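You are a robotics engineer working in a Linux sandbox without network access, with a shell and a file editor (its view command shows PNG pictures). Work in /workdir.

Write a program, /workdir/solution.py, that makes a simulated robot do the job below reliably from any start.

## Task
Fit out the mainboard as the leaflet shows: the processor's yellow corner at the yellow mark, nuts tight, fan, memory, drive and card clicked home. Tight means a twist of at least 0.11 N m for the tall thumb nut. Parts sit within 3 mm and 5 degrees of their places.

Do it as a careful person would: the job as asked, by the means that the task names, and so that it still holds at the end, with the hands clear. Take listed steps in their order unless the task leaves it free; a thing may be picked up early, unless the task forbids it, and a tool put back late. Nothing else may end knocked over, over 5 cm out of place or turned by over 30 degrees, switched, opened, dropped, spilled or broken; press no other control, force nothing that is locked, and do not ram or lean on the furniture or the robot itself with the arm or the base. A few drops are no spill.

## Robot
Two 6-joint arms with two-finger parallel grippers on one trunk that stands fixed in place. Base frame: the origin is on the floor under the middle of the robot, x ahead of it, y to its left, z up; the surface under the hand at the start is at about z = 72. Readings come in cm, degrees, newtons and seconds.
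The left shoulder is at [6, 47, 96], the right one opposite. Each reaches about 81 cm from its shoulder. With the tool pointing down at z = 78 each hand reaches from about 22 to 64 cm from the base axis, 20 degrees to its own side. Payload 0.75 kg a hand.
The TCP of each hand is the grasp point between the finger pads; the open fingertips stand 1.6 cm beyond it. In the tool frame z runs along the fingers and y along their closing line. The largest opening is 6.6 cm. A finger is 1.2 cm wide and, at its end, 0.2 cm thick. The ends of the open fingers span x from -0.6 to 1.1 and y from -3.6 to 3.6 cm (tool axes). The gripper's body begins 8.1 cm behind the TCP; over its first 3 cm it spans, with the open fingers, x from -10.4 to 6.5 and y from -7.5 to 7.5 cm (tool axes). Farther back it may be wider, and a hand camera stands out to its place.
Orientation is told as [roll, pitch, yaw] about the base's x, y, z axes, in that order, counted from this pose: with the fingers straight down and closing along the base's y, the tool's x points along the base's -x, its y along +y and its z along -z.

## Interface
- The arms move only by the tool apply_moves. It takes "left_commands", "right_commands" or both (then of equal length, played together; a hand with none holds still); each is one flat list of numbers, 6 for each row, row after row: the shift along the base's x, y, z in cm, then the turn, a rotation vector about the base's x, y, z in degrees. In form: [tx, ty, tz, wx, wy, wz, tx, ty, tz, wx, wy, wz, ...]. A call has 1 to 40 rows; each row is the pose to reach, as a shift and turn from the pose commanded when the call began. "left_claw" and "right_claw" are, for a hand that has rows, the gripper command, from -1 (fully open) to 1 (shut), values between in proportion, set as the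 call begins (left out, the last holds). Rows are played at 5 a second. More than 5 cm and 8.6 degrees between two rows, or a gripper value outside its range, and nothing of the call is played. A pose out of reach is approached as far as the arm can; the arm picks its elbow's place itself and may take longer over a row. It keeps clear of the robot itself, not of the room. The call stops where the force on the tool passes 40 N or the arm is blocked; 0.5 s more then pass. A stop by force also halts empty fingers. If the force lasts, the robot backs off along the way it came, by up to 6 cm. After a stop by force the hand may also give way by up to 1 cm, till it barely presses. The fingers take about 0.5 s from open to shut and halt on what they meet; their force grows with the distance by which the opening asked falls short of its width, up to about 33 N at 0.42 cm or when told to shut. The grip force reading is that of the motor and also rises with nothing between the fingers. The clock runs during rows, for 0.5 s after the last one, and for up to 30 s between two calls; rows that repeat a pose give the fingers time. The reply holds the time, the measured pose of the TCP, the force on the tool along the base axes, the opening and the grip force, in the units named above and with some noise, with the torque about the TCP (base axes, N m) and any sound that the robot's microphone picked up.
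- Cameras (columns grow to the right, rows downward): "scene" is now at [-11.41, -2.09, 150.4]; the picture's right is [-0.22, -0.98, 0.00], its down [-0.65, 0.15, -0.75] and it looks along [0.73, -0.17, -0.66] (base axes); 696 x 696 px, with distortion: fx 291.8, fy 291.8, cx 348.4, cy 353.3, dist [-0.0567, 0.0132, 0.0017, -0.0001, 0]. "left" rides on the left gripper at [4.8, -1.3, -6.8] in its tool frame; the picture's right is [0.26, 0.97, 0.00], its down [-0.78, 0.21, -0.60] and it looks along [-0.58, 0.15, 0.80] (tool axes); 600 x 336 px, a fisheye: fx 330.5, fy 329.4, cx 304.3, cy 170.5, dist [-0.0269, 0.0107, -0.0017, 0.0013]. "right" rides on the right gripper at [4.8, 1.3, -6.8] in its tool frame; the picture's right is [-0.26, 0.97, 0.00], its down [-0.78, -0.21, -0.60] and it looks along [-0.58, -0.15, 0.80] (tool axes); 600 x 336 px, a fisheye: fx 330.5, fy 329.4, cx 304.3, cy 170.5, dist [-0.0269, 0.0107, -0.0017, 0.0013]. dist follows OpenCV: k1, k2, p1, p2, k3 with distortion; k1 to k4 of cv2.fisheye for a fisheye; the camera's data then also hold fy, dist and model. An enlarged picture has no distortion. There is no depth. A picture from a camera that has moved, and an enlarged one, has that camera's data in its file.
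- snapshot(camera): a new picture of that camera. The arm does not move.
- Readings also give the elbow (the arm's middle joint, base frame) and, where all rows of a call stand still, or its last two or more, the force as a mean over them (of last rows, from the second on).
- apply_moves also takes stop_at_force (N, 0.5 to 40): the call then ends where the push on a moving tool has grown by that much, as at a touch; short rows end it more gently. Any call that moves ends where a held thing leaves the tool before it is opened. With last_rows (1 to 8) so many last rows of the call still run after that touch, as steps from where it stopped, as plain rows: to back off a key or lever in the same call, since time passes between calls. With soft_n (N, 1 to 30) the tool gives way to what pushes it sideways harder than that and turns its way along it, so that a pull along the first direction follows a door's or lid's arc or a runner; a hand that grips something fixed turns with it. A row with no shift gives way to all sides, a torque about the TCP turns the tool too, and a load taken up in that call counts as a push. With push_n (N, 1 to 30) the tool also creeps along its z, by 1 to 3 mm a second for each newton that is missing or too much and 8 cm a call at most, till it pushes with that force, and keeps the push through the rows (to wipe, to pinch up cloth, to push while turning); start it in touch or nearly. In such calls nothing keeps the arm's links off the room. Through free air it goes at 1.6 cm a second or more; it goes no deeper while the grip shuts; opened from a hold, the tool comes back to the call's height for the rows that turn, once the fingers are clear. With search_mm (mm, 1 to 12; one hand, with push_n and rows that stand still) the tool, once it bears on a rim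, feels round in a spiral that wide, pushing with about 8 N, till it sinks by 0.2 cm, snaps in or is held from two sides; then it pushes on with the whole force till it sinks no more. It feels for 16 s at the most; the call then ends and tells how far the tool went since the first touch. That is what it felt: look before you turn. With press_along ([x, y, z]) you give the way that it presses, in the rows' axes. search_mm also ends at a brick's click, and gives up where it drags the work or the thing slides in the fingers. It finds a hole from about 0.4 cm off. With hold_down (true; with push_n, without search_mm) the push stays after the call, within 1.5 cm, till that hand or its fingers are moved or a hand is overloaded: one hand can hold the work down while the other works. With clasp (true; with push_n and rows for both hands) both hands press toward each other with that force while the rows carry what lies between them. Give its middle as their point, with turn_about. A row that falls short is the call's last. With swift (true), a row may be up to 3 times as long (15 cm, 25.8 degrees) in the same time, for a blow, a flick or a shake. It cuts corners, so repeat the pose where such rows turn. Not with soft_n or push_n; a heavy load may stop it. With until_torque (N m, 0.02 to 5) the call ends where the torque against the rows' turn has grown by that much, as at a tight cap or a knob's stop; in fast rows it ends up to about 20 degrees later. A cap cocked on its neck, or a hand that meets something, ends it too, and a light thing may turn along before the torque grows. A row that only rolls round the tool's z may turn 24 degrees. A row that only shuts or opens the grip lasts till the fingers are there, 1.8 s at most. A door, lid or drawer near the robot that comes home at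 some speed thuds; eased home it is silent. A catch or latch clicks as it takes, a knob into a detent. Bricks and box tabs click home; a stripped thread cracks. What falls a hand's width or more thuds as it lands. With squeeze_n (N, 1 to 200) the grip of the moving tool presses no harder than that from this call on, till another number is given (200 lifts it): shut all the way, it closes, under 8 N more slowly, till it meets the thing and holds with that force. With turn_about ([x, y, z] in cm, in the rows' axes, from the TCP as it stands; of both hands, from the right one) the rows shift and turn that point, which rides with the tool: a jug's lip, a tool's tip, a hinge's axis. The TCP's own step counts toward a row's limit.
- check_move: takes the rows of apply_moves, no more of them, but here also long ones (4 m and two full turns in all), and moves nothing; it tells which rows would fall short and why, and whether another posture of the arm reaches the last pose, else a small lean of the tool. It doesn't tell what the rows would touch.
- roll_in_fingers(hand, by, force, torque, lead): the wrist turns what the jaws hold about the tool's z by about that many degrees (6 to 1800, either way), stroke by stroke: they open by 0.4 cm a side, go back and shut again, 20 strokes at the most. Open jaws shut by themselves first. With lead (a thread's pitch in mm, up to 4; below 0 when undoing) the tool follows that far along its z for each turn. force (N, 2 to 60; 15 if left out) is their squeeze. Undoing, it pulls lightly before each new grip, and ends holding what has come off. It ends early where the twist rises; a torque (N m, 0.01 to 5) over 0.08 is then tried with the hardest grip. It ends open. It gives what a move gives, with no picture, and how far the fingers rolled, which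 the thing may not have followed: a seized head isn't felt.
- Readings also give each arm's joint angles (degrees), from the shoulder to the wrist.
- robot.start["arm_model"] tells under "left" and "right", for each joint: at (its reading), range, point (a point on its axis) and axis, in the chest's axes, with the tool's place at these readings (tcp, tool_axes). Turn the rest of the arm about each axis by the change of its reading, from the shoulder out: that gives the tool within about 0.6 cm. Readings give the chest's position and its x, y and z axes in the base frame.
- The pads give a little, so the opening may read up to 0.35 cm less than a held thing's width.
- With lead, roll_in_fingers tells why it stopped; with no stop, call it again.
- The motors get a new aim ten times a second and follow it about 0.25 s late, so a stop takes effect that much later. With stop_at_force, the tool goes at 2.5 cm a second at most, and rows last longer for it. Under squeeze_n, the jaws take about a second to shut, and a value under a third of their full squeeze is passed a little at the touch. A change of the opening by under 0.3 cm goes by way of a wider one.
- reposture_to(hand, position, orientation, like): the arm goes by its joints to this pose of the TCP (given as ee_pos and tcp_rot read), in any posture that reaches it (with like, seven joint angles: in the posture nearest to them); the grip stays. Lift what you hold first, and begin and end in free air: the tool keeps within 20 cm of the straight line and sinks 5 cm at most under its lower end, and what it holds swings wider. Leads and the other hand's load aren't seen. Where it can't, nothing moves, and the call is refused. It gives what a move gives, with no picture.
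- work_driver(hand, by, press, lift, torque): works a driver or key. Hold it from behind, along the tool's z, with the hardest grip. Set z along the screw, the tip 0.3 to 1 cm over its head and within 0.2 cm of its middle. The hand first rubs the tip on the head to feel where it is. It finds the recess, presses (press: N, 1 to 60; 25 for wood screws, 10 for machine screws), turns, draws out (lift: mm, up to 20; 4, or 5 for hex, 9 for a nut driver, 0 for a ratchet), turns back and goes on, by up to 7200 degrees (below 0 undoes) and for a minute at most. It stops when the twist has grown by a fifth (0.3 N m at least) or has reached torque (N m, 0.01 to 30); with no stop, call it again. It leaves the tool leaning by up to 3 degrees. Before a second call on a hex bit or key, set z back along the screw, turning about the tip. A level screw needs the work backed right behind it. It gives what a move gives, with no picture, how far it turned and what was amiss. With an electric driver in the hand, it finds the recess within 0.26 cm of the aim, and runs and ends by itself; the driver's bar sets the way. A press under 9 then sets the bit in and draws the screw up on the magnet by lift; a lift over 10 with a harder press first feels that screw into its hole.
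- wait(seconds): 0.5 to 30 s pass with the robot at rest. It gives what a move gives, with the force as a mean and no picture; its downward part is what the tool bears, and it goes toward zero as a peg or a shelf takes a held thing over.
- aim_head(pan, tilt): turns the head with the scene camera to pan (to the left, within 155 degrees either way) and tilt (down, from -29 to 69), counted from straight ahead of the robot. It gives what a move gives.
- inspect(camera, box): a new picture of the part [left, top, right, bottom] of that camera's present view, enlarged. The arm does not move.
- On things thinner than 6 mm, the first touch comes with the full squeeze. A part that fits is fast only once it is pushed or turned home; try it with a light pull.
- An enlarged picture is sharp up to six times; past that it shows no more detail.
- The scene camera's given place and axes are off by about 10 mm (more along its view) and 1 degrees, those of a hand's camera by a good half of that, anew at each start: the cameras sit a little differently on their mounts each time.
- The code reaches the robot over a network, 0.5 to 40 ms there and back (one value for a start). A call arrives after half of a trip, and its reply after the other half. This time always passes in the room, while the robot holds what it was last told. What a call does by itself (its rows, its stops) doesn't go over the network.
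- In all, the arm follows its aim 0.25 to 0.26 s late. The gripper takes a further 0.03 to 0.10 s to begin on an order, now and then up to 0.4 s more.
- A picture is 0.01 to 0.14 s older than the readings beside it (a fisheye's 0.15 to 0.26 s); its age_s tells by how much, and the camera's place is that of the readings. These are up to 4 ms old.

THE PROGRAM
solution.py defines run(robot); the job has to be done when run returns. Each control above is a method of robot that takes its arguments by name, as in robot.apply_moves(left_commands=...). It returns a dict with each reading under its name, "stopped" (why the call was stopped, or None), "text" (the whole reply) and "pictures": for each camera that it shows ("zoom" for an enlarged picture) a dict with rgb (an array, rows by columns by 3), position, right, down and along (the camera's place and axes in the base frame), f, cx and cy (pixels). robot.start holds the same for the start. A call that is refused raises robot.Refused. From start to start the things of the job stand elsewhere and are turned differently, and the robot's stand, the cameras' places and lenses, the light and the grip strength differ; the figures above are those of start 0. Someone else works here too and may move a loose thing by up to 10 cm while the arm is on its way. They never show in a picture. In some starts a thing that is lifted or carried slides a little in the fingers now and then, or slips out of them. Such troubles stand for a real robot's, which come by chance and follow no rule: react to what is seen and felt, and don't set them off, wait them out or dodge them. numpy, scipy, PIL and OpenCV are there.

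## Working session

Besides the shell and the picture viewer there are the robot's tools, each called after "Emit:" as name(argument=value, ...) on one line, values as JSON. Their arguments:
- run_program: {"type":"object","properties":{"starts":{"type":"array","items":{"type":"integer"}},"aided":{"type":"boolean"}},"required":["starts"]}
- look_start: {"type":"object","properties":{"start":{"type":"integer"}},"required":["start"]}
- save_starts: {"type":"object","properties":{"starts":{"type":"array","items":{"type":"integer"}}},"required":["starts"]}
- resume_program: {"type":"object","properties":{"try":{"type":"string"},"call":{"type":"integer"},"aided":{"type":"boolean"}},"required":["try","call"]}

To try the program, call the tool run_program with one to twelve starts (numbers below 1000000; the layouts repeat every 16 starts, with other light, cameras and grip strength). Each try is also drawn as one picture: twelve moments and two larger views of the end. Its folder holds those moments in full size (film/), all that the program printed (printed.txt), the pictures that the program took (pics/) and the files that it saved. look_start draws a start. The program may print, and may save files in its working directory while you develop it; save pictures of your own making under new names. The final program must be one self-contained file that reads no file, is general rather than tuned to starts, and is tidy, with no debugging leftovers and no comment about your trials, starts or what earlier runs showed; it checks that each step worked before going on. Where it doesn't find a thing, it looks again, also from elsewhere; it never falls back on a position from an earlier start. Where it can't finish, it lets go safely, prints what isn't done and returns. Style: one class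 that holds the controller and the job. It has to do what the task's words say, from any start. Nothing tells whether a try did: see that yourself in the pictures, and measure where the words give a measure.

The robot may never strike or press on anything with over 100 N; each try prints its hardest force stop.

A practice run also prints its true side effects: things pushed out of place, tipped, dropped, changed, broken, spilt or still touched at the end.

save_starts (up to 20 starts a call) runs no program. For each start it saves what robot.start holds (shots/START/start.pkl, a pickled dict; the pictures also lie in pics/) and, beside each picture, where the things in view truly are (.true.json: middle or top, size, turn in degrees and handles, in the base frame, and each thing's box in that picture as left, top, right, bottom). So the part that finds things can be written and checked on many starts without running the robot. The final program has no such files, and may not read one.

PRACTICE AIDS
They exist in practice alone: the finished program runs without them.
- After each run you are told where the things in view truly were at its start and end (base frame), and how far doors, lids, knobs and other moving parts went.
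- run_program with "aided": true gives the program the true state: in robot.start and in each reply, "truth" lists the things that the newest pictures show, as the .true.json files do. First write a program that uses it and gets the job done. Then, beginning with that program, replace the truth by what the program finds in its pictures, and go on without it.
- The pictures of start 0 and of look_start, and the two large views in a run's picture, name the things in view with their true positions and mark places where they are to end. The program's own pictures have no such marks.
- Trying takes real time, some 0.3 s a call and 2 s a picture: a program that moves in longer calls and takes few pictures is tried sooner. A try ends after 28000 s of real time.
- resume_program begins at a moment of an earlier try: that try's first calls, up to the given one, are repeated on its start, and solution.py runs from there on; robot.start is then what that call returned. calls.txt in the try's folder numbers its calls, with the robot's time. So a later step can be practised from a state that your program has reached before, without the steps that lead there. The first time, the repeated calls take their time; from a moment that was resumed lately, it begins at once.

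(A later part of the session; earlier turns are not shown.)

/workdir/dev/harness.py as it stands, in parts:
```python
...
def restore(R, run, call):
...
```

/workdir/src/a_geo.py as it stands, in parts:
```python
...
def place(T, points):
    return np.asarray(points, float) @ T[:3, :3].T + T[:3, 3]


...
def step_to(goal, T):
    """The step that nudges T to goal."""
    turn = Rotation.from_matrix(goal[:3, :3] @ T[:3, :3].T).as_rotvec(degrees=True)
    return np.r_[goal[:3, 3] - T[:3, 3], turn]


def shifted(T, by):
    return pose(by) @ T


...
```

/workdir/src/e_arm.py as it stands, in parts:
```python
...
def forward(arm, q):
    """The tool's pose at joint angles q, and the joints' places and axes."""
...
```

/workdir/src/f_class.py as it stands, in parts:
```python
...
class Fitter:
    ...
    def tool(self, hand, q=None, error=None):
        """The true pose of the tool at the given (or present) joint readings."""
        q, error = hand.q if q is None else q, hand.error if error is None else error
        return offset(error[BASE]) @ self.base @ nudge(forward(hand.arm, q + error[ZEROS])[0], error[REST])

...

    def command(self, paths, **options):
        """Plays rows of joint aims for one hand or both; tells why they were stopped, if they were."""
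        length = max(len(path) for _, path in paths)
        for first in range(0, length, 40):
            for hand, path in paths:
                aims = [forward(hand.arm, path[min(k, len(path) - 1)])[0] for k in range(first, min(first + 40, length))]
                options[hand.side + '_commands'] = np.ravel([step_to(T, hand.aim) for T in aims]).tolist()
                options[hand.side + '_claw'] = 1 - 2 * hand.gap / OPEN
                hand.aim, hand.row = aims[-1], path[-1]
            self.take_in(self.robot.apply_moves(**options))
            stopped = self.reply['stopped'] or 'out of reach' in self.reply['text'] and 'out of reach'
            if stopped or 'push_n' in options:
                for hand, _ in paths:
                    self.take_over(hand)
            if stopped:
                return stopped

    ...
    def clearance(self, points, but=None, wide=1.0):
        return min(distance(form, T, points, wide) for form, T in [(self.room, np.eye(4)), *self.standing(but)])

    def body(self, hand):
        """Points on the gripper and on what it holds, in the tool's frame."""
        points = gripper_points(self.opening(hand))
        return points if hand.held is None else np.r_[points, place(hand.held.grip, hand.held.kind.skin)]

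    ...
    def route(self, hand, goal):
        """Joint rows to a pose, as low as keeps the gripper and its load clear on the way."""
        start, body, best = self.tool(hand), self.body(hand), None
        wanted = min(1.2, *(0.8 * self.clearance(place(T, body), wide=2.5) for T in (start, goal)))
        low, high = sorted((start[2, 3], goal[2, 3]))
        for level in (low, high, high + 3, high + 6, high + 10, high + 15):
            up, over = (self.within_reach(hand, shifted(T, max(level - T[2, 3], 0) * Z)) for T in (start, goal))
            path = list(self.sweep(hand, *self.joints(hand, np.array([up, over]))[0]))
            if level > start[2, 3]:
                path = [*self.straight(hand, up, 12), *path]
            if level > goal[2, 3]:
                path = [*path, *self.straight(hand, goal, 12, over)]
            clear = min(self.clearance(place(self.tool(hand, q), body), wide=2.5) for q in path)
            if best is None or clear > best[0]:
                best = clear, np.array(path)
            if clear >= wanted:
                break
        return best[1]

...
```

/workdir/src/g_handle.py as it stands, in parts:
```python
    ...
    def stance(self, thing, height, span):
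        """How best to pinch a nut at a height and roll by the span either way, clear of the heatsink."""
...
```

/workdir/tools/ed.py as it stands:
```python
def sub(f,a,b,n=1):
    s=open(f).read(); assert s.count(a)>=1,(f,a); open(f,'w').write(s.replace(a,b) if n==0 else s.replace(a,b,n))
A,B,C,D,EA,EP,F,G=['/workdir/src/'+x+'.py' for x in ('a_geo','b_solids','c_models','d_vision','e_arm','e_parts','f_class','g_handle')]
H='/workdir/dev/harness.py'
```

```bash
cd /workdir; sed -n 1,240p src/g_*.py
```

```text
    # ------------------------------------------------------------ planning

    def reach_cost(self, hand, T):
        """What it costs the arm to work at tool poses and just above them; infinite where it can't."""
        room = np.minimum(self.joints(hand, T)[1], self.joints(hand, shifted(T, 4 * Z))[1])
        return np.where((room > 3) & (T[..., 2, 2] < -0.5), (12 / room.clip(3)) ** 2, np.inf)

    def crowding(self, T, gap, but):
        """What it costs that the gripper is near other things at T; infinite where it would touch them."""
        clear = self.clearance(place(shifted(T, 0.4 * Z), gripper_points(gap)), but)
        return 0.1 / clear if clear > 0.15 else np.inf

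    def ways(self, hand, thing, at, skew=0):
        """For each grasp of a thing at a pose: its least cost, and the thing's like pose and the skew that go with it."""
        kind = thing.kind
        choices = [(T, angle) for T in at @ kind.turns for angle in np.unique(np.linspace(-skew, skew, 5))]
        tools = np.array([T @ pose(turn=angle * Z) for T, angle in choices]) @ np.array([g.pose for g in kind.grasps])[:, None]
        costs = self.reach_cost(hand, tools) + [abs(angle) / 3 for _, angle in choices]
        costs[np.abs(tools[..., 2, 1]) > 0.55] = np.inf
        best = np.zeros(len(costs), int)
        for g, row in enumerate(costs):
            for best[g] in np.argsort(row)[:np.isfinite(row).sum()]:
                row[best[g]] += self.crowding(tools[g, best[g]], kind.grasps[g].gap, thing)
                if np.isfinite(row[best[g]]):
                    break
        return Record(cost=costs[np.arange(len(costs)), best] + [g.cost for g in kind.grasps], choice=[choices[k] for k in best])

    def free_spots(self, thing):
        """Upright poses on the blue board or the pedestal where a thing has room, the handiest for both arms first."""
        kind, heights = thing.kind, height_map(self.standing(thing))
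        spots = np.array([PEDESTAL] + [(x, y) for x in np.arange(-13, 10) for y in np.arange(-30, 31)])
        middle = height_at(heights, spots[:, None] + square(.7, .7))
        level = middle.max(1)
        firm = (middle.min(1) == level) & ((np.abs(level - KIT_TOP) < 0.01) | (np.arange(len(spots)) == 0))
        shoulders = np.array([place(self.base, hand.arm.shoulder)[:2] for hand in self.hands])
        order = np.argsort(np.linalg.norm(spots[:, None] - shoulders, axis=2).max(1))
        turns = np.array([pose(turn=yaw * Z) for yaw in np.arange(0, 360 / len(kind.turns), 15)])
        poses = np.array([pose((*spots[k], level[k])) for k in order if firm[k]])[:, None] @ turns
        low, high = kind.form.low.min(0) - 0.6, kind.form.high.max(0) + 0.6
        foot = np.array([(x, y, 0, 1) for x in np.linspace(low[0], high[0], 12) for y in np.linspace(low[1], high[1], 12)])
        under = height_at(heights, np.einsum('syij,fj->syfi', poses[..., :2, :], foot)).max(-1)
        return poses[under < poses[..., 2, 3] + 0.01][:200000 // (len(kind.turns) * len(kind.grasps))]

    def by_way_of_the_table(self, thing, take, give, limit):
        """The best move that sets a thing down where it can be taken up in a better way, if it costs less than limit."""
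        kind, spots = thing.kind, self.free_spots(thing)
        if not len(spots):
            return None
        tools = (spots[:, None] @ kind.turns)[:, :, None] @ np.array([grasp.pose for grasp in kind.grasps])
        there = np.stack([self.reach_cost(hand, tools) for hand in self.hands], 1)
        ease = 0.7 * np.array([grasp.cost for grasp in kind.grasps])
        legs = [(there + np.array([way.cost - less for way in ways])[:, None]).reshape(len(spots), -1)
                for ways, less in ((take, ease), (give, 0))]
        total = legs[0].min(1) + legs[1].min(1) + DETOUR
        for k in np.argsort(total)[:min(300, (total < limit).sum())]:
            picks = [np.unravel_index(leg[k].argmin(), there.shape[1:]) for leg in legs]
            if np.isfinite(sum(self.crowding(tools[k, t, g], kind.grasps[g].gap, thing) for _, t, g in picks)):
                h, t, g = picks[0]
                return Record(cost=total[k], h=h, g=g, to=spots[k] @ kind.turns[t], last=False, meeting=None)

    def meeting(self, grasps):
        """Where the left and the right hand can both hold a thing with these grasps: its pose and the cost."""
        axes = np.array([grasp.pose[:3, 2] for grasp in grasps])
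        down, across = unit(axes[0] + axes[1]), unit(axes[0] - axes[1])
        upright = inv(pose(grasps[0].pose[:3, 3], np.c_[np.cross(across, down), -across, -down]))
        poses = np.array([self.base @ pose((x, y, TABLE + 19), yaw * Z) @ pose(turn=-lean * Y) @ upright
                          for x in (28, 33, 38) for y in (-8, 0, 8) for yaw in (-25, 0, 25) for lean in (0, 15)])
        costs = sum(self.reach_cost(hand, poses @ grasp.pose) + self.reach_cost(hand, poses @ grasp.pose @ pose(-8 * Z))
                    for hand, grasp in zip(self.hands, grasps)) / 2
        return poses[costs.argmin()], costs.min()

    def from_hand_to_hand(self, thing, take, give, limit):
        """The best move in which one hand passes a thing to the other, if it costs less than limit."""
        grasps = thing.kind.grasps
        jaws = {gap: shape(gripper(gap), 9) for gap in {size for grasp in grasps for size in (grasp.width, grasp.gap)}}
        total, best = np.array([take[h].cost[:, None] + give[1 - h].cost for h in (0, 1)]) + DETOUR + 2, None
        for h, g, second in zip(*np.unravel_index(np.argsort(total, None), total.shape)):
            if not total[h, g, second] < limit:
                break
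            pair = grasps[g], grasps[second]
            if 0.35 > pair[0].pose[:3, 2] @ pair[1].pose[:3, 2] > -0.35 and all(
                    apart(jaws[a.width], a.pose, place(b.pose @ pose(-back * Z), gripper_points(size))) > 0.4
                    for a, b in (pair, pair[::-1]) for size, back in ((b.width, 0), (b.gap, 0), (b.gap, 1.5))):
                meeting, cost = self.meeting(pair[::1 - 2 * h])
                if total[h, g, second] + cost < limit:
                    limit = total[h, g, second] + cost - 0.5
                    best = Record(cost=limit + 0.5, h=h, g=g, to=give[1 - h].choice[second][0], last=True,
                                  meeting=meeting, regrasp=pair[1])
        return best

    def plan(self, thing, goal):
        """The next move of a thing: straight to its goal, from hand to hand, or by way of the table."""
        kind = thing.kind
        take = [self.ways(hand, thing, thing.pose, kind.skew) for hand in self.hands]
        give = [self.ways(hand, thing, goal) for hand in self.hands]
        cost = np.array([a.cost + b.cost for a, b in zip(take, give)]) - [grasp.cost for grasp in kind.grasps]
        h, g = np.unravel_index(np.where(np.isnan(cost), np.inf, cost).argmin(), cost.shape)
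        move = Record(cost=cost[h, g], h=h, g=g, to=give[h].choice[g][0], last=True, meeting=None)
        if kind.stands and move.cost > DETOUR:
            move = self.by_way_of_the_table(thing, take, give, move.cost) or move
        if move.cost > 3 * DETOUR:
            move = self.from_hand_to_hand(thing, take, give, move.cost) or move
        move.thing, move.hand, move.grasp = thing, self.hands[move.h], kind.grasps[move.g]
        thing.pose, move.skew = take[move.h].choice[move.g]
        return move

    # ------------------------------------------------------------ taking and putting

    def sight(self, hand, thing, shift, turn, margin=None):
        """Looks at a thing and corrects its pose, which is known to about so many cm and degrees unless it was disturbed."""
        corners = place(self.pose_of(thing), thing.kind.skin)
        view = self.look(hand, margin and (corners[:, None] + margin * np.r_[np.eye(3), -np.eye(3)]).reshape(-1, 3))
        prior, holder, tool = self.pose_of(thing), self.holder(thing), self.tool(hand)
        if holder is hand:
            covs = [spread_about(place(tool, TIP), prior, tool, [a, .05, a], [1, b, 1]) for a, b in ((shift, turn), (.6, 12))]
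        else:
            covs = [spread_about(corners.mean(0), prior, np.eye(4), a, b) for a, b in ((shift, turn), (.5 + shift, 8))]
        found = judge(view, thing.form, prior, *covs, self.bench + self.in_the_way(view, thing))
        self.say('sight', thing.kind.name, view.placed, found.rival, found.count, step_to(found.pose, prior))  #DEV
        self.show(view, thing, found.pose, prior)  #DEV
        if found.support < (0.3 if holder else 0.4):
            raise RuntimeError(f"the {thing.kind.name} isn't where it was")
        if holder:
            thing.grip = inv(self.tool(holder)) @ found.pose
        else:
            thing.pose = found.pose
        return step_to(found.pose @ pose(thing.form.centre), prior @ pose(thing.form.centre))

    def set_gap(self, hand, gap):
        hand.gap = gap
        self.command([(hand, [hand.row])])

    def set_load(self, hand, thing):
        hand.held = thing
        hand.lag[LOAD], hand.lag_doubt[LOAD], hand.lag_doubt[:, LOAD] = 0, 0, 0
        if thing:
            hand.lag[LOAD], hand.lag_doubt[LOAD, LOAD] = thing.kind.weight, (0.5 * thing.kind.weight) ** 2

    def grips(self, hand):
        return 0.8 * hand.grasp.width - 0.15 < self.reply[hand.side + '_finger_gap'] < hand.grasp.width + 0.4

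    def over(self, thing, tool, more):
        """The tool's pose, drawn back till the fingertips clear a thing by so much."""
        up = approach(tool)[:, 2]
        near = place(self.pose_of(thing), thing.kind.skin) - place(tool, TIP)
        return shifted(tool, up * ((near @ up)[np.abs(near @ approach(tool)[:, 0]) < 3].max(initial=0) + more))

    def close_on(self, hand, thing, grasp, skew=0):
        """Brings the open fingers down round a thing, looking on the way, and shuts them."""
        def target():
            return self.pose_of(thing) @ pose(turn=skew * Z) @ grasp.pose

        self.come_down(hand, self.over(thing, target(), 0.6), TIP, (.3, .3, 1))
        self.sight(hand, thing, .15, 1, 2)
        miss = self.come_down(hand, target(), TIP, (.2, min(.2, (grasp.gap - grasp.width) / 4), min(.3, thing.form.high[:, 2].max() / 3)))
        self.say('at grasp', step_to(target(), self.tool(hand)))  #DEV
        if miss > 3:
            raise RuntimeError(f"the fingers don't get round the {thing.kind.name}")
        self.set_gap(hand, 0)
        self.say('gap', self.reply[hand.side + '_finger_gap'], self.reply[hand.side + '_grip_force'])  #DEV
        if not self.grips(hand):
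            raise RuntimeError(f'the fingers missed the {thing.kind.name}')
        tip = pose(TIP)
        free = step_to(inv(self.tool(hand)) @ target() @ tip, tip) * [1, 0, 1, 0, 1, 0]
        return nudge(tip, free) @ inv(grasp.pose @ tip)

    def pick(self, move):
        """Takes up a thing, unless a closer look calls for a new plan."""
        hand, thing = move.hand, move.thing
        hand.grasp, hand.gap = move.grasp, OPEN if move.skew else move.grasp.gap
        self.travel(hand, self.over(thing, thing.pose @ pose(turn=move.skew * Z) @ move.grasp.pose, 2.6))
        level = np.abs(thing.pose[2, :3]).max() > 0.9995
        change = self.sight(hand, thing, .5, (1, 1, 2) if level else 4)
        if np.linalg.norm(change[:3]) > 1.5 or np.linalg.norm(change[3:]) > 6:
            return
        thing.grip = self.close_on(hand, thing, move.grasp, move.skew)
        hand.source, thing.pose = self.tool(hand) @ thing.grip, None
        self.set_load(hand, thing)
        self.slide(hand, shifted(self.tool(hand), 2.5 * Z))
        self.sight(hand, thing, .1, 1, 2)

    def hand_over(self, move):
        """Passes the held thing to the other hand, in free air."""
        giver, taker, thing = move.hand, self.other(move.hand), move.thing
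        taker.grasp, taker.gap = move.regrasp, move.regrasp.gap
        self.travel(giver, move.meeting @ inv(thing.grip))
        self.sight(giver, thing, .1, 1)
        self.travel(taker, self.pose_of(thing) @ move.regrasp.pose @ pose(-8 * Z))
        self.sight(taker, thing, .6, 3)
        self.slide(taker, self.over(thing, self.pose_of(thing) @ move.regrasp.pose, 2.5), 8)
        self.sight(taker, thing, .25, 2)
        thing.grip, taker.source = self.close_on(taker, thing, move.regrasp), thing.kind.home
        self.set_load(giver, None)
        self.set_load(taker, thing)
        self.set_gap(giver, move.grasp.gap)
        self.slide(giver, self.tool(giver) @ pose(-8 * Z), 6)
        self.park(giver)
        self.sight(taker, thing, .15, 2)

    def bear_down(self, hand, to, force):
        """Lowers the held thing toward a pose and presses it down with about that force."""
        path, count = self.straight(hand, to @ inv(hand.held.grip), 2), int(force / 5) + 1
        tip = forward(hand.arm, path[-1])[0][:3, :3] @ TIP
        lead = (lever(tip) @ jacobian(hand.arm, path[-1]))[2] * -force / (100 * DEG * STIFFNESS)
        rows = self.lead_rows(hand, path, True)[0][:-3]
        rows = [*np.linspace(hand.row, rows[0], int(np.abs(rows[0] - hand.row).max() / 3) + 2)[1:-1], *rows]
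        rows += [rows[-1] + lead * (k + 1) / count for k in range(count)]
        self.press(hand, rows + rows[-1:] * 2)
        self.say('down', force, step_to(to, self.pose_of(hand.held)), self.reply[hand.side + '_force'])  #DEV

    def feel_in(self, hand, force):
        """Feels round for the place right under the held thing, and pushes it in."""
        down = inv(offset(hand.error[BASE]) @ self.base)[:3, :3] @ -Z
        self.press(hand, [hand.row] * 3, push_n=force, search_mm=4, press_along=down.tolist())

    def press(self, hand, rows, **options):
        """Plays rows in touch with the mainboard, which may shift a little under them."""
        self.command([(hand, rows)], **options)
        for each in self.hands:
            each.doubt[BASE, BASE] += spread((1, 1, 0), (0, 0, 3)) * (0.2 if options else 0.03) ** 2
        if not self.grips(hand):
            raise RuntimeError('the fingers lost their hold')

    def relax(self, hand):
        self.command([(hand, np.linspace(hand.row, self.aim_for(hand, hand.q), 4)[1:])])

    def line_up(self, hand, to, height):
        """Brings the held thing right above a pose."""
        thing = hand.held
        self.travel(hand, shifted(to, (height + 2) * Z) @ inv(thing.grip))
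        self.sight(hand, thing, .08, 1, 3)
        self.come_down(hand, shifted(to, (height + 0.8) * Z) @ inv(thing.grip), thing.grip[:3, 3], (.3, .3, .6))
        self.sight(hand, thing, .06, .7, 2)
        self.say('settled', step_to(shifted(to, (height + .8) * Z), self.pose_of(thing)))  #DEV

    def let_go(self, hand):
        thing = hand.held
        self.relax(hand)
        thing.pose = self.pose_of(thing)
```

```bash
cd /workdir; sed -n 241,460p src/g_*.py
```

```text
        self.set_load(hand, None)
        self.set_gap(hand, hand.grasp.gap)
        self.slide(hand, self.over(thing, self.tool(hand), 1))

    def sits(self, thing, goal):
        """Whether a thing is seen to be down in its place."""
        off = min((step_to(self.pose_of(thing) @ turn, goal) for turn in thing.kind.turns), key=lambda step: abs(step[5]))
        self.say('sits', off)  #DEV
        return np.hypot(*off[:2]) < 0.17 and off[2] < 0.55 * thing.kind.entry and np.hypot(*off[3:5]) < 3.5 and (
            abs(off[5]) < 3 or len(thing.kind.turns) > 4)

    def click_home(self, hand, goal):
        """Presses the held thing down ever harder till it is heard to snap in."""
        thing, snaps = hand.held, self.snaps
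        self.bear_down(hand, goal, 1)
        for force in (8, 15, 22):
            if self.snaps == snaps and force == 15 and self.pose_of(thing)[2, 3] > goal[2, 3] + 0.35:
                self.feel_in(hand, 10)
            if self.snaps == snaps:
                here = self.pose_of(thing)
                self.bear_down(hand, shifted(here, min(goal[2, 3] - here[2, 3], 0) * Z), force)
        return self.snaps > snaps

    def lay_in(self, hand, goal):
        """Lowers the held thing into its place, and feels for the place if the thing stays on its rim."""
        thing = hand.held
        self.bear_down(hand, goal, 1)
        for feel in (True, False):
            self.relax(hand)
            self.sight(hand, thing, .08, 1, 3)
            if self.sits(thing, goal):
                return True
            if feel:
                self.feel_in(hand, 6)

    def put(self, hand, move):
        """Sets the held thing down as planned, and tells whether it is now in its place."""
        thing, kind = move.thing, move.thing.kind
        self.line_up(hand, move.to, kind.entry if move.last else 0.1)
        checkpoint(self, 'lined')  #DEV
        if not move.last:
            self.bear_down(hand, move.to, 1)
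        elif not (self.click_home if kind.clicks else self.lay_in)(hand, move.to):
            raise RuntimeError(f"the {kind.name} doesn't go home")
        thing.done = move.last and kind.clicks
        self.let_go(hand)
        self.sight(hand, thing, .15, 1.5, 2)
        if thing.done: self.sits(thing, move.to)  #DEV
        if thing.done or move.last and self.sits(thing, move.to):
            thing.done, thing.pose = True, move.to

    def put_back(self, hand):
        """Returns the held thing to where it came from."""
        self.travel(hand, shifted(hand.source, 2.5 * Z) @ inv(hand.held.grip))
        self.bear_down(hand, hand.source, 1)
        self.let_go(hand)

    # ------------------------------------------------------------ screwing

    def stance(self, thing, height, span):
        """How best to pinch a nut at a height and roll by the span either way, clear of the heatsink."""
        rolls = np.array([pose(turn=angle * Z) for angle in np.linspace(-span, span, 3 + span // 16)]) @ pose(-PINCH)
        angles = np.array([(way, lean, roll) for lean in range(0, 39, 3) for way in range(0, 360 if lean else 1, 15)
                           for roll in range(0, 360, 12)])
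        poses, lean = np.tile(np.eye(4), (len(angles), 1, 1)), angles[:, 1]
        poses[:, :3, :3] = Rotation.from_euler('ZYZ', angles, degrees=True).as_matrix() @ DOWN
        poses[:, :3, 3] = thing.pose[:3, 3] + np.outer(height - lean / 90, Z)
        costs = np.array([np.where(np.abs(self.joints(hand, poses)[0][:, 5]) + span < 172, 2 * self.reach_cost(hand, poses), np.inf)
                          + 1.5 * (hand is not self.move.hand) for hand in self.hands])
        costs += (lean / 15) ** 2 + 20 * poses[:, 2, 1] ** 2 * (span < 90) + 150 / span
        costs += 99 * (lean < getattr(self, 'least_lean', 0))  #DEV
        for h, k in zip(*np.unravel_index(np.argsort(costs, None)[:np.isfinite(costs).sum()], costs.shape)):
            if self.clearance(np.concatenate([place(T, gripper_points(NUT_GAP)) for T in poses[k] @ rolls]), thing) > 0.2:
                self.say('stance', span, self.hands[h].side, angles[k], round(costs[h, k], 1), self.joints(self.hands[h], poses[k])[0].round())  #DEV
                return Record(cost=costs[h, k], hand=self.hands[h], pose=poses[k] @ pose(-PINCH), span=span)
        return Record(cost=np.inf)

    def swivel(self, hand, centre, angle):
        """Rolls the last joint to an angle, while the wrist keeps the fingers round the upright through a point."""
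        path = np.tile(hand.q, (int(abs(angle - hand.q[5]) / 24) + 2, 1))
        path[:, 5] = np.linspace(hand.q[5], angle, len(path))
        for q in path:
            T = self.tool(hand, q)
            slopes = (lever(T[:3, :3] @ PINCH) @ jacobian(hand.arm, q))[:2, 3:5]
            q[3:5] += np.linalg.solve(slopes, (centre - place(T, PINCH))[:2])
        rows = [np.r_[hand.row[:3], row[3:]] for row in self.lead_rows(hand, path, False)[0]]
        self.command([(hand, rows[:1] * (2 * (hand.gap > 0)) + rows[1:-3])], swift=True)

    def feel_centre(self, hand, centre):
        """A nut's centre, corrected by where the fingers that are shut on it have gone."""
        if not 1.25 < self.reply[hand.side + '_finger_gap'] < 2.15:
            raise RuntimeError('the fingers slid off the nut')
        across = unit(self.tool(hand)[:3, 1] * [1, 1, 0])
        return centre + 0.7 * across * ((place(self.tool(hand), PINCH) - centre) @ across)

    def strokes(self, thing, height, spans, angle):
        """Turns a nut by an angle in strokes of the handiest of the spans; gives each stroke's turn and the twist at its end."""
        stance = min((self.stance(thing, height, span) for span in spans), key=lambda stance: stance.cost)
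        if np.isinf(stance.cost):
            raise RuntimeError('no hand can turn the nut')
        hand, centre, count = stance.hand, place(stance.pose, PINCH), int(np.ceil(angle / 2 / stance.span))
        self.move.hand, hand.gap, middle = hand, NUT_GAP, self.joints(hand, stance.pose)[0][5]
        self.travel(hand, shifted(stance.pose, 3 * Z))
        self.look(hand, centre + [(x, y, -3) for x, y in square(5, 5)])
        self.come_down(hand, stance.pose, PINCH, (.2, .2, .3))
        for _ in range(count):
            hand.gap = NUT_GAP
            self.swivel(hand, centre, middle - hand.arm.sense * angle / count / 2)
            astray = centre - place(self.tool(hand), PINCH)
            if np.linalg.norm(astray) > 0.35:
                self.come_down(hand, shifted(self.tool(hand), astray), PINCH, (.2, .2, .3))
            self.set_gap(hand, 0)
            centre = self.feel_centre(hand, centre)
            self.swivel(hand, centre, middle + hand.arm.sense * angle / count / 2)
            twist = -self.read_tool(hand.side)[:3, 2] @ self.reply[hand.side + '_wrist_torque']
            self.say('stroke', round(angle / count), 'twist', round(twist, 3), 'astray', astray, place(self.tool(hand), PINCH) - centre, centre - place(stance.pose, PINCH), self.reply[hand.side + '_finger_gap'], self.reply[hand.side + '_grip_force'], self.nut_truth(thing) if stance.span < 30 else '')  #DEV
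            yield angle / count, twist
            centre = self.feel_centre(hand, centre)

    def leave_nut(self, thing):
        hand = self.move.hand
        self.set_gap(hand, NUT_GAP)
        self.slide(hand, shifted(self.tool(hand), max(thing.pose[2, 3] + 5 - place(self.tool(hand), TIP)[2], 0.5) * Z))

    def screw_down(self, thing):
        """Runs a nut down by its top in long strokes; then, with a deeper grip and short ones, till the twist shows it tight."""
        thing.pose = seated = shifted(thing.pose, -SCREW_TRAVEL * Z)
        left, firm = RUN_DOWN, 0
        for _ in range(5):
            try:
                if left > 100:
                    for turn, _ in self.strokes(thing, 3.2, (161, 70, 40, 20), left):
                        left -= turn
                    self.leave_nut(thing)
                for _, twist in self.strokes(thing, 2.4, (20,), 640):
                    firm += twist > TIGHT + 0.015
                    if firm == 4:
                        break
            except (RuntimeError, self.robot.Refused) as mishap:
                print(f'Tightening a nut: {mishap}')
                self.say('MISHAP', mishap)  #DEV
                self.take_over(self.move.hand)
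            self.leave_nut(thing)
            thing.done = firm >= 4
            if thing.done:
                return
            self.sight(self.move.hand, thing, .3, 1, 2)
            thing.done, thing.pose = True, seated
        print("A nut may not be tight.")

    # ------------------------------------------------------------ the job

    def recover(self, patient):
        """Gets the hands clear after a mishap. Unless it is patient with a thing that is still held, it looks round anew."""
        for hand in self.hands:
            self.take_over(hand)
            if hand.held and not self.grips(hand):
                hand.held.near = np.r_[self.pose_of(hand.held)[:2, 3], KIT_TOP]
                self.set_load(hand, None)
            if hand.gap == 0 and not hand.held:
                self.set_gap(hand, hand.grasp.gap)
            if self.clearance(place(self.tool(hand), self.body(hand))) < 1.5:
                self.slide(hand, self.within_reach(hand, shifted(self.tool(hand), 2.5 * Z)))
        holder = next((hand for hand in self.hands if hand.held), None)
        if holder and not patient:
            self.put_back(holder)
        if not (holder and patient):
            self.park(*self.hands)
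            self.survey([self.scene_view(middle) for middle in REGIONS])

    def advance(self, kind, goal):
        """Makes the next move that brings a part of this kind to its place."""
        if not any(hand.held for hand in self.hands):
            self.move = min((self.plan(thing, goal) for thing in self.things if thing.kind is kind and not thing.done),
                            key=lambda move: move.cost)
            self.say('PLAN', kind.name, self.move.hand.side, round(self.move.cost, 1), 'pitch', self.move.grasp.pitch, self.move.grasp.shift, 'skew', self.move.skew, self.move.last, self.move.meeting is not None and (self.move.regrasp.pitch, self.move.regrasp.shift))  #DEV
            if np.isinf(self.move.cost):
                raise RuntimeError(f'no hand can get at the {kind.name}')
            self.pick(self.move)
        if self.move.hand.held and self.move.meeting is not None:
            self.hand_over(self.move)
        if self.holder(self.move.thing):
            self.put(self.holder(self.move.thing), self.move)

    def install(self, kind, goal):
        """Brings a part of this kind to its place, trying again after mishaps."""
        mishaps, self.move = 0, None
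        for _ in range(12):
            try:
                self.advance(kind, goal)
            except (RuntimeError, self.robot.Refused) as mishap:
                mishaps += 1
                print(f'Fitting the {kind.name}: {mishap}')
                self.say('MISHAP', mishap); assert mishaps < 7  #DEV
                self.recover(patient=mishaps % 3 > 0)
            if self.move and self.move.thing.done:
                return self.move.thing
        raise RuntimeError(f"the {kind.name} can't be fitted")

    def prepare(self):
        for hand in self.hands:
            self.take_over(hand)
        self.command([(hand, self.sweep(hand, hand.q, self.joints(hand, self.parking(hand))[0])) for hand in self.hands])
        self.survey(self.find_board())
        for hand in self.hands[::-1]:
            self.calibrate(hand)

    def fit_out(self):
        for kind in self.kinds:
            for goal in kind.places:
                if any(thing.done and thing.kind is kind and np.linalg.norm((thing.pose - goal)[:2, 3]) < 1 for thing in self.things): continue  #DEV
                checkpoint(self, kind.name)  #DEV
                thing = self.install(kind, goal)
                if kind.name == 'nut':
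                    checkpoint(self, 'screw')  #DEV
                    self.screw_down(thing)
        self.park(*self.hands)
```

```bash
cd /workdir; ls runs | tail -8; grep -v "    follow" runs/036*/log.txt | cut -c1-260 | head -70; cat dev/resume.py; cat dev/lib.py | head -40
```

```text
029_start3
030_start3
031_start3
032_start3
033_start3
034_start3
035_start3
036_start3
[126 251s] stance 161 left [ 90  30 264] 5.5 [42. 48. 71. 31. 42. 10.]
[126 251s] stance 70 left [ 90  30 180] 6.7 [ 42.  48.  71.  31.  42. -74.]
[126 251s] stance 40 left [90 30  0] 8.4 [ 42.  48.  71.  31.  42. 106.]
[126 251s] stance 20 left [ 90  30 180] 12.1 [ 42.  48.  71.  31.  42. -74.]
[128 257s] learn 0.7 2916 [-0.02  0.05 -0.12  0.1   0.06  0.22]
[132 267s] stroke 321 twist 0.072 astray [ 0.05 -0.03  0.12] [-0.31 -0.03 -0.13] [-0.01 -0.02  0.  ] 1.61 23.0 
[135 275s] stroke 321 twist 0.13 astray [0.19 0.05 0.21] [ 0.13 -0.09  0.03] [-0.14 -0.19  0.  ] 1.89 22.6 
[138 283s] stroke 321 twist 0.13 astray [-0.07 -0.2   0.01] [0.11 0.02 0.11] [-0.1  -0.25  0.  ] 1.88 22.2 
[141 291s] stroke 321 twist 0.02 astray [-0.09 -0.16 -0.1 ] [0.07 0.   0.05] [-0.09 -0.24  0.  ] 1.89 22.7 
[144 299s] stroke 321 twist 0.072 astray [-0.07 -0.15 -0.09] [0.04 0.02 0.04] [-0.07 -0.22  0.  ] 1.93 23.1 
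[147 307s] stroke 321 twist 0.059 astray [-0.1  -0.16 -0.06] [-0.01  0.02  0.01] [-0.06 -0.19  0.  ] 1.91 23.2 
[150 315s] stroke 321 twist 0.104 astray [-0.08 -0.12  0.02] [-0.04 -0.   -0.05] [-0.06 -0.17  0.  ] 1.88 23.0 
[152 318s] stance 20 left [ 90  30 168] 12.4 [ 42.  49.  72.  31.  41. -86.]
[154 322s] learn 0.7 2331 [-0.17  0.11  0.02  0.04  0.65 -0.28]
[159 328s] stroke 40 twist 0.221 astray [-0.02 -0.05 -0.07] [0.16 0.09 0.06] [-0.04 -0.    0.  ] 1.57 22.9 ([45.8, 2.4, 78.5], -99.0)
[163 331s] stroke 40 twist 0.264 astray [ 0.01 -0.08 -0.1 ] [0.08 0.1  0.07] [-0.06 -0.05  0.  ] 1.58 23.5 ([45.8, 2.5, 78.5], -132.0)
[167 334s] stroke 40 twist 0.225 astray [-0.07 -0.07 -0.06] [ 0.07 -0.01  0.08] [-0.12 -0.06  0.  ] 1.58 23.4 ([45.8, 2.5, 78.5], -164.0)
[171 337s] stroke 40 twist 0.233 astray [-0.12 -0.03 -0.08] [ 0.06 -0.04  0.07] [-0.11 -0.09  0.  ] 1.56 23.5 ([45.8, 2.5, 78.5], 168.0)
[173 341s] checkpoint nut
[173 341s] PLAN nut left 2.5 pitch -25 0 skew 0.0 True False
[175 349s] sight nut False [(0.81, 0.42), (0.81, 0.41)] 242 [-0.02 -0.05 -0.05 -0.01 -0.44 -0.04]
[177 351s] sight nut False [(0.75, 0.44), (0.75, 0.45)] 402 [-0.03 -0.04  0.14  0.49 -0.06 -0.25]
[178 354s] at grasp [ 0.03 -0.12 -0.05  0.   -0.04 -0.12]
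[179 355s] gap 1.48 23.6
[181 357s] sight nut False [(0.7, 0.32), (0.7, 0.32)] 367 [ 0.05 -0.    0.01 -0.38 -1.28 -0.45]
[183 364s] learn 0.85 4769 [-0.09  0.22  0.08  0.41 -0.06  0.69]
[183 364s] sight nut True [(0.65, 0.12), (0.65, 0.12)] 372 [-0.01  0.03  0.    0.02 -0.13 -0.59]
[185 367s] learn 0.84 3987 [-0.01  0.02 -0.01 -0.14  0.12 -0.17]
[185 367s] sight nut True [(0.65, 0.14), (0.65, 0.14)] 371 [0.   0.   0.   0.06 0.03 0.26]
[185 367s] settled [ 0.   -0.02  0.09 -0.11  0.26 -0.37]
[185 367s] checkpoint lined
[186 370s] down 1 [-0.04  0.01  0.08 -0.25  0.03  0.14] [-8.1, 9.7, 5.0]
[188 371s] learn 0.82 3624 [ 0.03 -0.01  0.09 -0.15  0.05 -0.02]
[188 371s] sight nut True [(0.64, 0.17), (0.64, 0.17)] 330 [ 0.03 -0.04 -0.01 -0.18 -0.14 -0.06]
[188 371s] sits [ 0.03 -0.04 -0.05  0.34 -0.11 -0.17]
[192 376s] learn 0.82 3553 [-0.03  0.05 -0.16 -0.    0.1   0.09]
[192 376s] sight nut True [(0.69, 0.21), (0.69, 0.21)] 367 [-0.02  0.1  -0.11  0.32  0.14 -0.07]
[192 376s] sits [-0.    0.04 -0.04  0.74  0.1  -0.27]
[192 376s] checkpoint screw
[192 376s] stance 161 right [225   9 180] 3.6 [46. 51. 60. -1. 63.  0.]
[192 376s] stance 70 right [225   9 180] 4.8 [46. 51. 60. -1. 63.  0.]
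[192 376s] stance 40 right [225   9 180] 6.4 [46. 51. 60. -1. 63.  0.]
[192 376s] stance 20 right [225   9 180] 10.2 [46. 51. 60. -1. 63.  0.]
[193 383s] MISHAP row 24 steps farther than a row can; nothing moved
[194 384s] took over [-0.02 -0.35  0.03 -0.02  0.1   0.  ]
[197 387s] learn 0.8 6584 [0.06 0.02 0.13 0.16 0.07 0.92]
[197 387s] sight nut True [(0.0, 0.0), (0.0, 0.0)] 0 [0. 0. 0. 0. 0. 0.]
[197 387s] Traceback (most recent call last):
  File "solution.py", line 6, in run
    kind=f.kinds[2]; checkpoint(f,'nut'); thing=f.install(kind,kind.places[1]); checkpoint(f,'screw'); f.screw_down(thing)
                                                                                                       ~~~~~~~~~~~~^^^^^^^
  File "fitter", line 786, in screw_down
  File "fitter", line 522, in sight
RuntimeError: the nut isn't where it was

exec(open('/workdir/dev/harness.py').read())
def run(robot):
    R=Proxy(robot); R.watch=True; f=restore(R,'RUN',CALL)
    try:
        PRE
        f.fit_out()
    except Exception: R.say(traceback.format_exc()); print(traceback.format_exc())
    pickle.dump(R.log,open('log.pkl','wb'))
import glob, json, pickle, sys, os, time
PAR = json.load(open('/workdir/dev/par.json')) if os.path.exists('/workdir/dev/par.json') else {}
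USED = {}
def P(name, default):
    USED[name] = default
    return PAR.get(name, default)
for _f in sorted(glob.glob('/workdir/src/[a-e]_*.py')): exec(compile(open(_f).read(), _f, 'exec'))
np.set_printoptions(precision=2, suppress=True, linewidth=200)
def load_pic(f):
    c = json.load(open(f+'.json')); c['rgb'] = cv2.imread(f+'.png')[..., ::-1]
    v = view_of(c); v.name = f
    return v
def tool_of(r, h): return pose(r[h+'_ee_pos'], Rotation.from_euler('xyz', r[h+'_tcp_rot'], degrees=True).as_matrix() @ DOWN)
def overlay(view, things, others=(), s=2, gamma=.75, crop=None, count=2500):
    im = cv2.resize((255*(view.rgb[..., ::-1]/255)**gamma).astype(np.uint8), None, fx=s, fy=s, interpolation=cv2.INTER_CUBIC)
    for k, (form, T) in enumerate(things):
        e = outline(view, form, T, [t for j, t in enumerate(things) if j != k]+list(others), count=count)
        for p in e.pixels:
            cv2.circle(im, tuple(int(v) for v in ((p+.5)*s-.5)*16), 12, [(255,0,255),(0,255,255),(0,0,255),(255,255,0)][k % 4], -1, cv2.LINE_AA, 4)
    if crop is not None: im = im[int(crop[1]*s):int(crop[3]*s), int(crop[0]*s):int(crop[2]*s)]
    return im
def sheet(ims, cols, size=None, out='/workdir/view/m.png'):
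    if size: ims = [cv2.resize(i, None, fx=size/max(i.shape[:2]), fy=size/max(i.shape[:2]), interpolation=cv2.INTER_AREA) for i in ims]
    H = max(i.shape[0] for i in ims); W = max(i.shape[1] for i in ims)
    ims = [np.pad(i, ((0, H-i.shape[0]), (0, W-i.shape[1]), (0, 0))) for i in ims]
    while len(ims) % cols: ims.append(ims[0]*0)
    cv2.imwrite(out, np.vstack([np.hstack(ims[i:i+cols]) for i in range(0, len(ims), cols)]))
MOUNT={'left':pose([4.75,-1.257,-6.78],[-31.14,-23.95,72.42]),'right':pose([4.75,1.257,-6.78],[-25.69,-33.34,100.8])}
KIND={'processor':'processor','finned heatsink':'heatsink','tall thumb nut':'nut','white heatsink fan':'fan','red memory stick':'stick','plug-in drive':'drive','graphics card':'card'}
def truth_of(k): return json.load(open(f'/workdir/shots/{k%16}/pics/000_scene.true.json'))['things']
def true_pose(t):
    k=KIND[t['name']]; c=np.array(t['centre'])
    T=pose(c,[0,0,t['yaw']+90])
    return T@pose([.75*(k=='card'),-.52*(k=='card'),-t['size'][2]/2])
def plot(panels, cols, w=300, h=240, out='/workdir/view/m.png'):
    ims=[]; C=[(200,60,0),(0,0,220),(0,150,0),(150,0,150),(0,140,200),(80,80,80)]
    for title,series in panels:
        im=np.full((h,w,3),255,np.uint8); A=np.concatenate([np.c_[x,y] for x,y in series]); lo,hi=A.min(0),A.max(0)+1e-9
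        f=lambda p:(np.array([8,h-16])+(p-lo)/(hi-lo)*[w-16,-(h-34)])
        z=f(np.zeros(2)).astype(int); cv2.line(im,(0,z[1]),(w,z[1]),(200,200,200)); cv2.line(im,(z[0],0),(z[0],h),(200,200,200))
```

```bash
cd /workdir; export OMP_NUM_THREADS=1 OPENBLAS_NUM_THREADS=1; cat > /tmp/e.py <<'E'
exec(open('/workdir/tools/ed.py').read())
sub(F,'''    def command(self, paths, **options):
        """Plays rows of joint aims for one hand or both; tells why they were stopped, if they were."""
''','''    def spaced(self, hand, path, scale):
        """Rows of joint aims, with more put in where a step would be too long."""
        rows = []
        for start, end in zip([hand.row, *path], path):
            step = step_to(forward(hand.arm, end)[0], forward(hand.arm, start)[0]) / scale
            rows.extend(np.linspace(start, end, int(max(np.linalg.norm(step[:3]) / 4.7, np.linalg.norm(step[3:]) / 8.3)) + 2)[1:])
        return rows

    def command(self, paths, **options):
        """Plays rows of joint aims for one hand or both; tells why they were stopped, if they were."""
        paths = [(hand, self.spaced(hand, path, 3 if 'swift' in options else 1)) for hand, path in paths]
''')
sub(G,'''        rows = [*np.linspace(hand.row, rows[0], int(np.abs(rows[0] - hand.row).max() / 3) + 2)[1:-1], *rows]
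''','')
E
python /tmp/e.py
cat > dev/t42.py <<'E'
exec(open('/workdir/dev/harness.py').read())
class RR:
    def say(s,*a): print(*a)
R=RR(); f=restore(R,'036',192); thing=f.move.thing
thing.pose=shifted(thing.pose,-SCREW_TRAVEL*Z)
st=f.stance(thing,3.2,161); h=st.hand; h.gap=NUT_GAP
goal=shifted(st.pose,3*Z); print(f.tool(h)[:3,3], goal[:3,3])
p=f.route(h,goal)
for q in p: print(q, f.tool(h,q)[:3,3], f.clearance(place(f.tool(h,q),f.body(h)),wide=2.5))
E
python dev/t42.py
```

```text
stance 161 right [225   9 180] 3.6 [46. 51. 60. -1. 63.  0.]
[-15.87 -44.91  27.61] [ 5.58 -2.52 11.76]
[ -2.34 -30.98 128.07  -0.24  86.38  -3.09] [-15.87 -44.91  29.11] 3.0
[ -2.34 -31.3  125.39  -0.24  89.37  -3.09] [-15.87 -44.91  30.61] 3.0
[  0.33 -26.9  119.61  -0.25  90.21  -2.91] [-13.39 -44.    32.04] 3.0
[  3.   -22.5  113.83  -0.27  91.06  -2.74] [-10.93 -42.86  33.31] 3.0
[  5.67 -18.11 108.05  -0.28  91.91  -2.57] [ -8.51 -41.5   34.4 ] 3.0
[  8.34 -13.71 102.27  -0.3   92.75  -2.4 ] [ -6.17 -39.9   35.32] 3.0
[11.   -9.31 96.49 -0.31 93.6  -2.23] [ -3.94 -38.09  36.05] 3.0
[13.67 -4.92 90.71 -0.32 94.44 -2.05] [ -1.84 -36.06  36.61] 3.0
[16.34 -0.52 84.93 -0.34 95.29 -1.88] [  0.1  -33.83  36.99] 3.0
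[19.01  3.88 79.14 -0.35 96.14 -1.71] [  1.85 -31.43  37.2 ] 3.0
[21.68  8.27 73.36 -0.37 96.98 -1.54] [  3.38 -28.87  37.23] 3.0
[24.35 12.67 67.58 -0.38 97.83 -1.37] [  4.68 -26.17  37.09] 3.0
[27.02 17.07 61.8  -0.39 98.67 -1.19] [  5.73 -23.36  36.78] 3.0
[29.69 21.46 56.02 -0.41 99.52 -1.02] [  6.51 -20.46  36.32] 3.0
[ 32.35  25.86  50.24  -0.42 100.37  -0.85] [  7.   -17.51  35.7 ] 3.0
[ 35.02  30.26  44.46  -0.44 101.21  -0.68] [  7.21 -14.54  34.94] 3.0
[ 37.69  34.65  38.68  -0.45 102.06  -0.51] [  7.12 -11.58  34.04] 3.0
[ 40.36  39.05  32.9   -0.46 102.9   -0.34] [ 6.73 -8.66 33.01] 2.7586130261422257
[ 43.03  43.45  27.12  -0.48 103.75  -0.16] [ 6.04 -5.81 31.86] 2.4122146655445675
[ 45.7   47.84  21.33  -0.49 104.6    0.01] [ 5.06 -3.07 30.61] 2.3210716232029527
[45.7  43.95 33.41 -0.49 96.41  0.03] [ 5.13 -3.   28.25] 2.248859841667511
[45.7  42.65 40.37 -0.49 90.75  0.04] [ 5.19 -2.93 25.89] 2.223007918717053
[45.7  42.34 45.46 -0.49 85.98  0.06] [ 5.25 -2.86 23.54] 2.1971559957666096
[45.69 42.64 49.39 -0.49 81.73  0.07] [ 5.32 -2.79 21.18] 2.1713040728161674
[45.69 43.42 52.49 -0.49 77.86  0.08] [ 5.38 -2.73 18.83] 2.1454521498657186
[45.69 44.57 54.91 -0.5  74.3   0.09] [ 5.45 -2.66 16.47] 2.1196002269152716
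[45.69 46.04 56.74 -0.5  70.99  0.09] [ 5.51 -2.59 14.12] 2.0937483039648224
[45.69 47.81 58.04 -0.5  67.92  0.1 ] [ 5.58 -2.52 11.76] 1.7897085252855756
```

```bash
cd /workdir; export OMP_NUM_THREADS=1 OPENBLAS_NUM_THREADS=1; cat > /tmp/e.py <<'E'
exec(open('/workdir/tools/ed.py').read())
sub(F,'''        low, high = sorted((start[2, 3], goal[2, 3]))
        for level in (low, high, high + 3, high + 6, high + 10, high + 15):
''','''        for level in sorted({T[2, 3] + rise for T in (start, goal) for rise in (0, 3, 6, 10, 15)}):
''')
sub(F,'''            if best is None or clear > best[0]:
''','''            if getattr(self, 'chatty', 0): print(level, clear)  #DEV
            if best is None or clear > best[0]:
''')
E
python /tmp/e.py; sed -i 's/^p=f.route/f.chatty=1; t=time.time(); p=f.route/; s/^for q in p/print(time.time()-t)\nfor q in p/' dev/t42.py; python dev/t42.py
```

```text
stance 161 right [225   9 180] 3.6 [46. 51. 60. -1. 63.  0.]
[-15.87 -44.91  27.61] [ 5.58 -2.52 11.76]
11.759306761440442 0.9846750021872239
14.759306761440442 1.0540397134667416
17.759306761440442 1.1022819541082214
21.759306761440442 1.0946386210384347
26.759306761440442 0.9966130850392925
27.6055655290904 1.0870875368725923
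30.6055655290904 1.7897085252855756
0.3252551555633545
[ -2.34 -30.98 128.07  -0.24  86.38  -3.09] [-15.87 -44.91  29.11] 3.0
[ -2.34 -31.3  125.39  -0.24  89.37  -3.09] [-15.87 -44.91  30.61] 3.0
[  0.33 -26.9  119.61  -0.25  90.21  -2.91] [-13.39 -44.    32.04] 3.0
[  3.   -22.5  113.83  -0.27  91.06  -2.74] [-10.93 -42.86  33.31] 3.0
[  5.67 -18.11 108.05  -0.28  91.91  -2.57] [ -8.51 -41.5   34.4 ] 3.0
[  8.34 -13.71 102.27  -0.3   92.75  -2.4 ] [ -6.17 -39.9   35.32] 3.0
[11.   -9.31 96.49 -0.31 93.6  -2.23] [ -3.94 -38.09  36.05] 3.0
[13.67 -4.92 90.71 -0.32 94.44 -2.05] [ -1.84 -36.06  36.61] 3.0
[16.34 -0.52 84.93 -0.34 95.29 -1.88] [  0.1  -33.83  36.99] 3.0
[19.01  3.88 79.14 -0.35 96.14 -1.71] [  1.85 -31.43  37.2 ] 3.0
[21.68  8.27 73.36 -0.37 96.98 -1.54] [  3.38 -28.87  37.23] 3.0
[24.35 12.67 67.58 -0.38 97.83 -1.37] [  4.68 -26.17  37.09] 3.0
[27.02 17.07 61.8  -0.39 98.67 -1.19] [  5.73 -23.36  36.78] 3.0
[29.69 21.46 56.02 -0.41 99.52 -1.02] [  6.51 -20.46  36.32] 3.0
[ 32.35  25.86  50.24  -0.42 100.37  -0.85] [  7.   -17.51  35.7 ] 3.0
[ 35.02  30.26  44.46  -0.44 101.21  -0.68] [  7.21 -14.54  34.94] 3.0
[ 37.69  34.65  38.68  -0.45 102.06  -0.51] [  7.12 -11.58  34.04] 3.0
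[ 40.36  39.05  32.9   -0.46 102.9   -0.34] [ 6.73 -8.66 33.01] 2.7586130261422257
[ 43.03  43.45  27.12  -0.48 103.75  -0.16] [ 6.04 -5.81 31.86] 2.4122146655445675
[ 45.7   47.84  21.33  -0.49 104.6    0.01] [ 5.06 -3.07 30.61] 2.3210716232029527
[45.7  43.95 33.41 -0.49 96.41  0.03] [ 5.13 -3.   28.25] 2.248859841667511
[45.7  42.65 40.37 -0.49 90.75  0.04] [ 5.19 -2.93 25.89] 2.223007918717053
[45.7  42.34 45.46 -0.49 85.98  0.06] [ 5.25 -2.86 23.54] 2.1971559957666096
[45.69 42.64 49.39 -0.49 81.73  0.07] [ 5.32 -2.79 21.18] 2.1713040728161674
[45.69 43.42 52.49 -0.49 77.86  0.08] [ 5.38 -2.73 18.83] 2.1454521498657186
[45.69 44.57 54.91 -0.5  74.3   0.09] [ 5.45 -2.66 16.47] 2.1196002269152716
[45.69 46.04 56.74 -0.5  70.99  0.09] [ 5.51 -2.59 14.12] 2.0937483039648224
[45.69 47.81 58.04 -0.5  67.92  0.1 ] [ 5.58 -2.52 11.76] 1.7897085252855756
```

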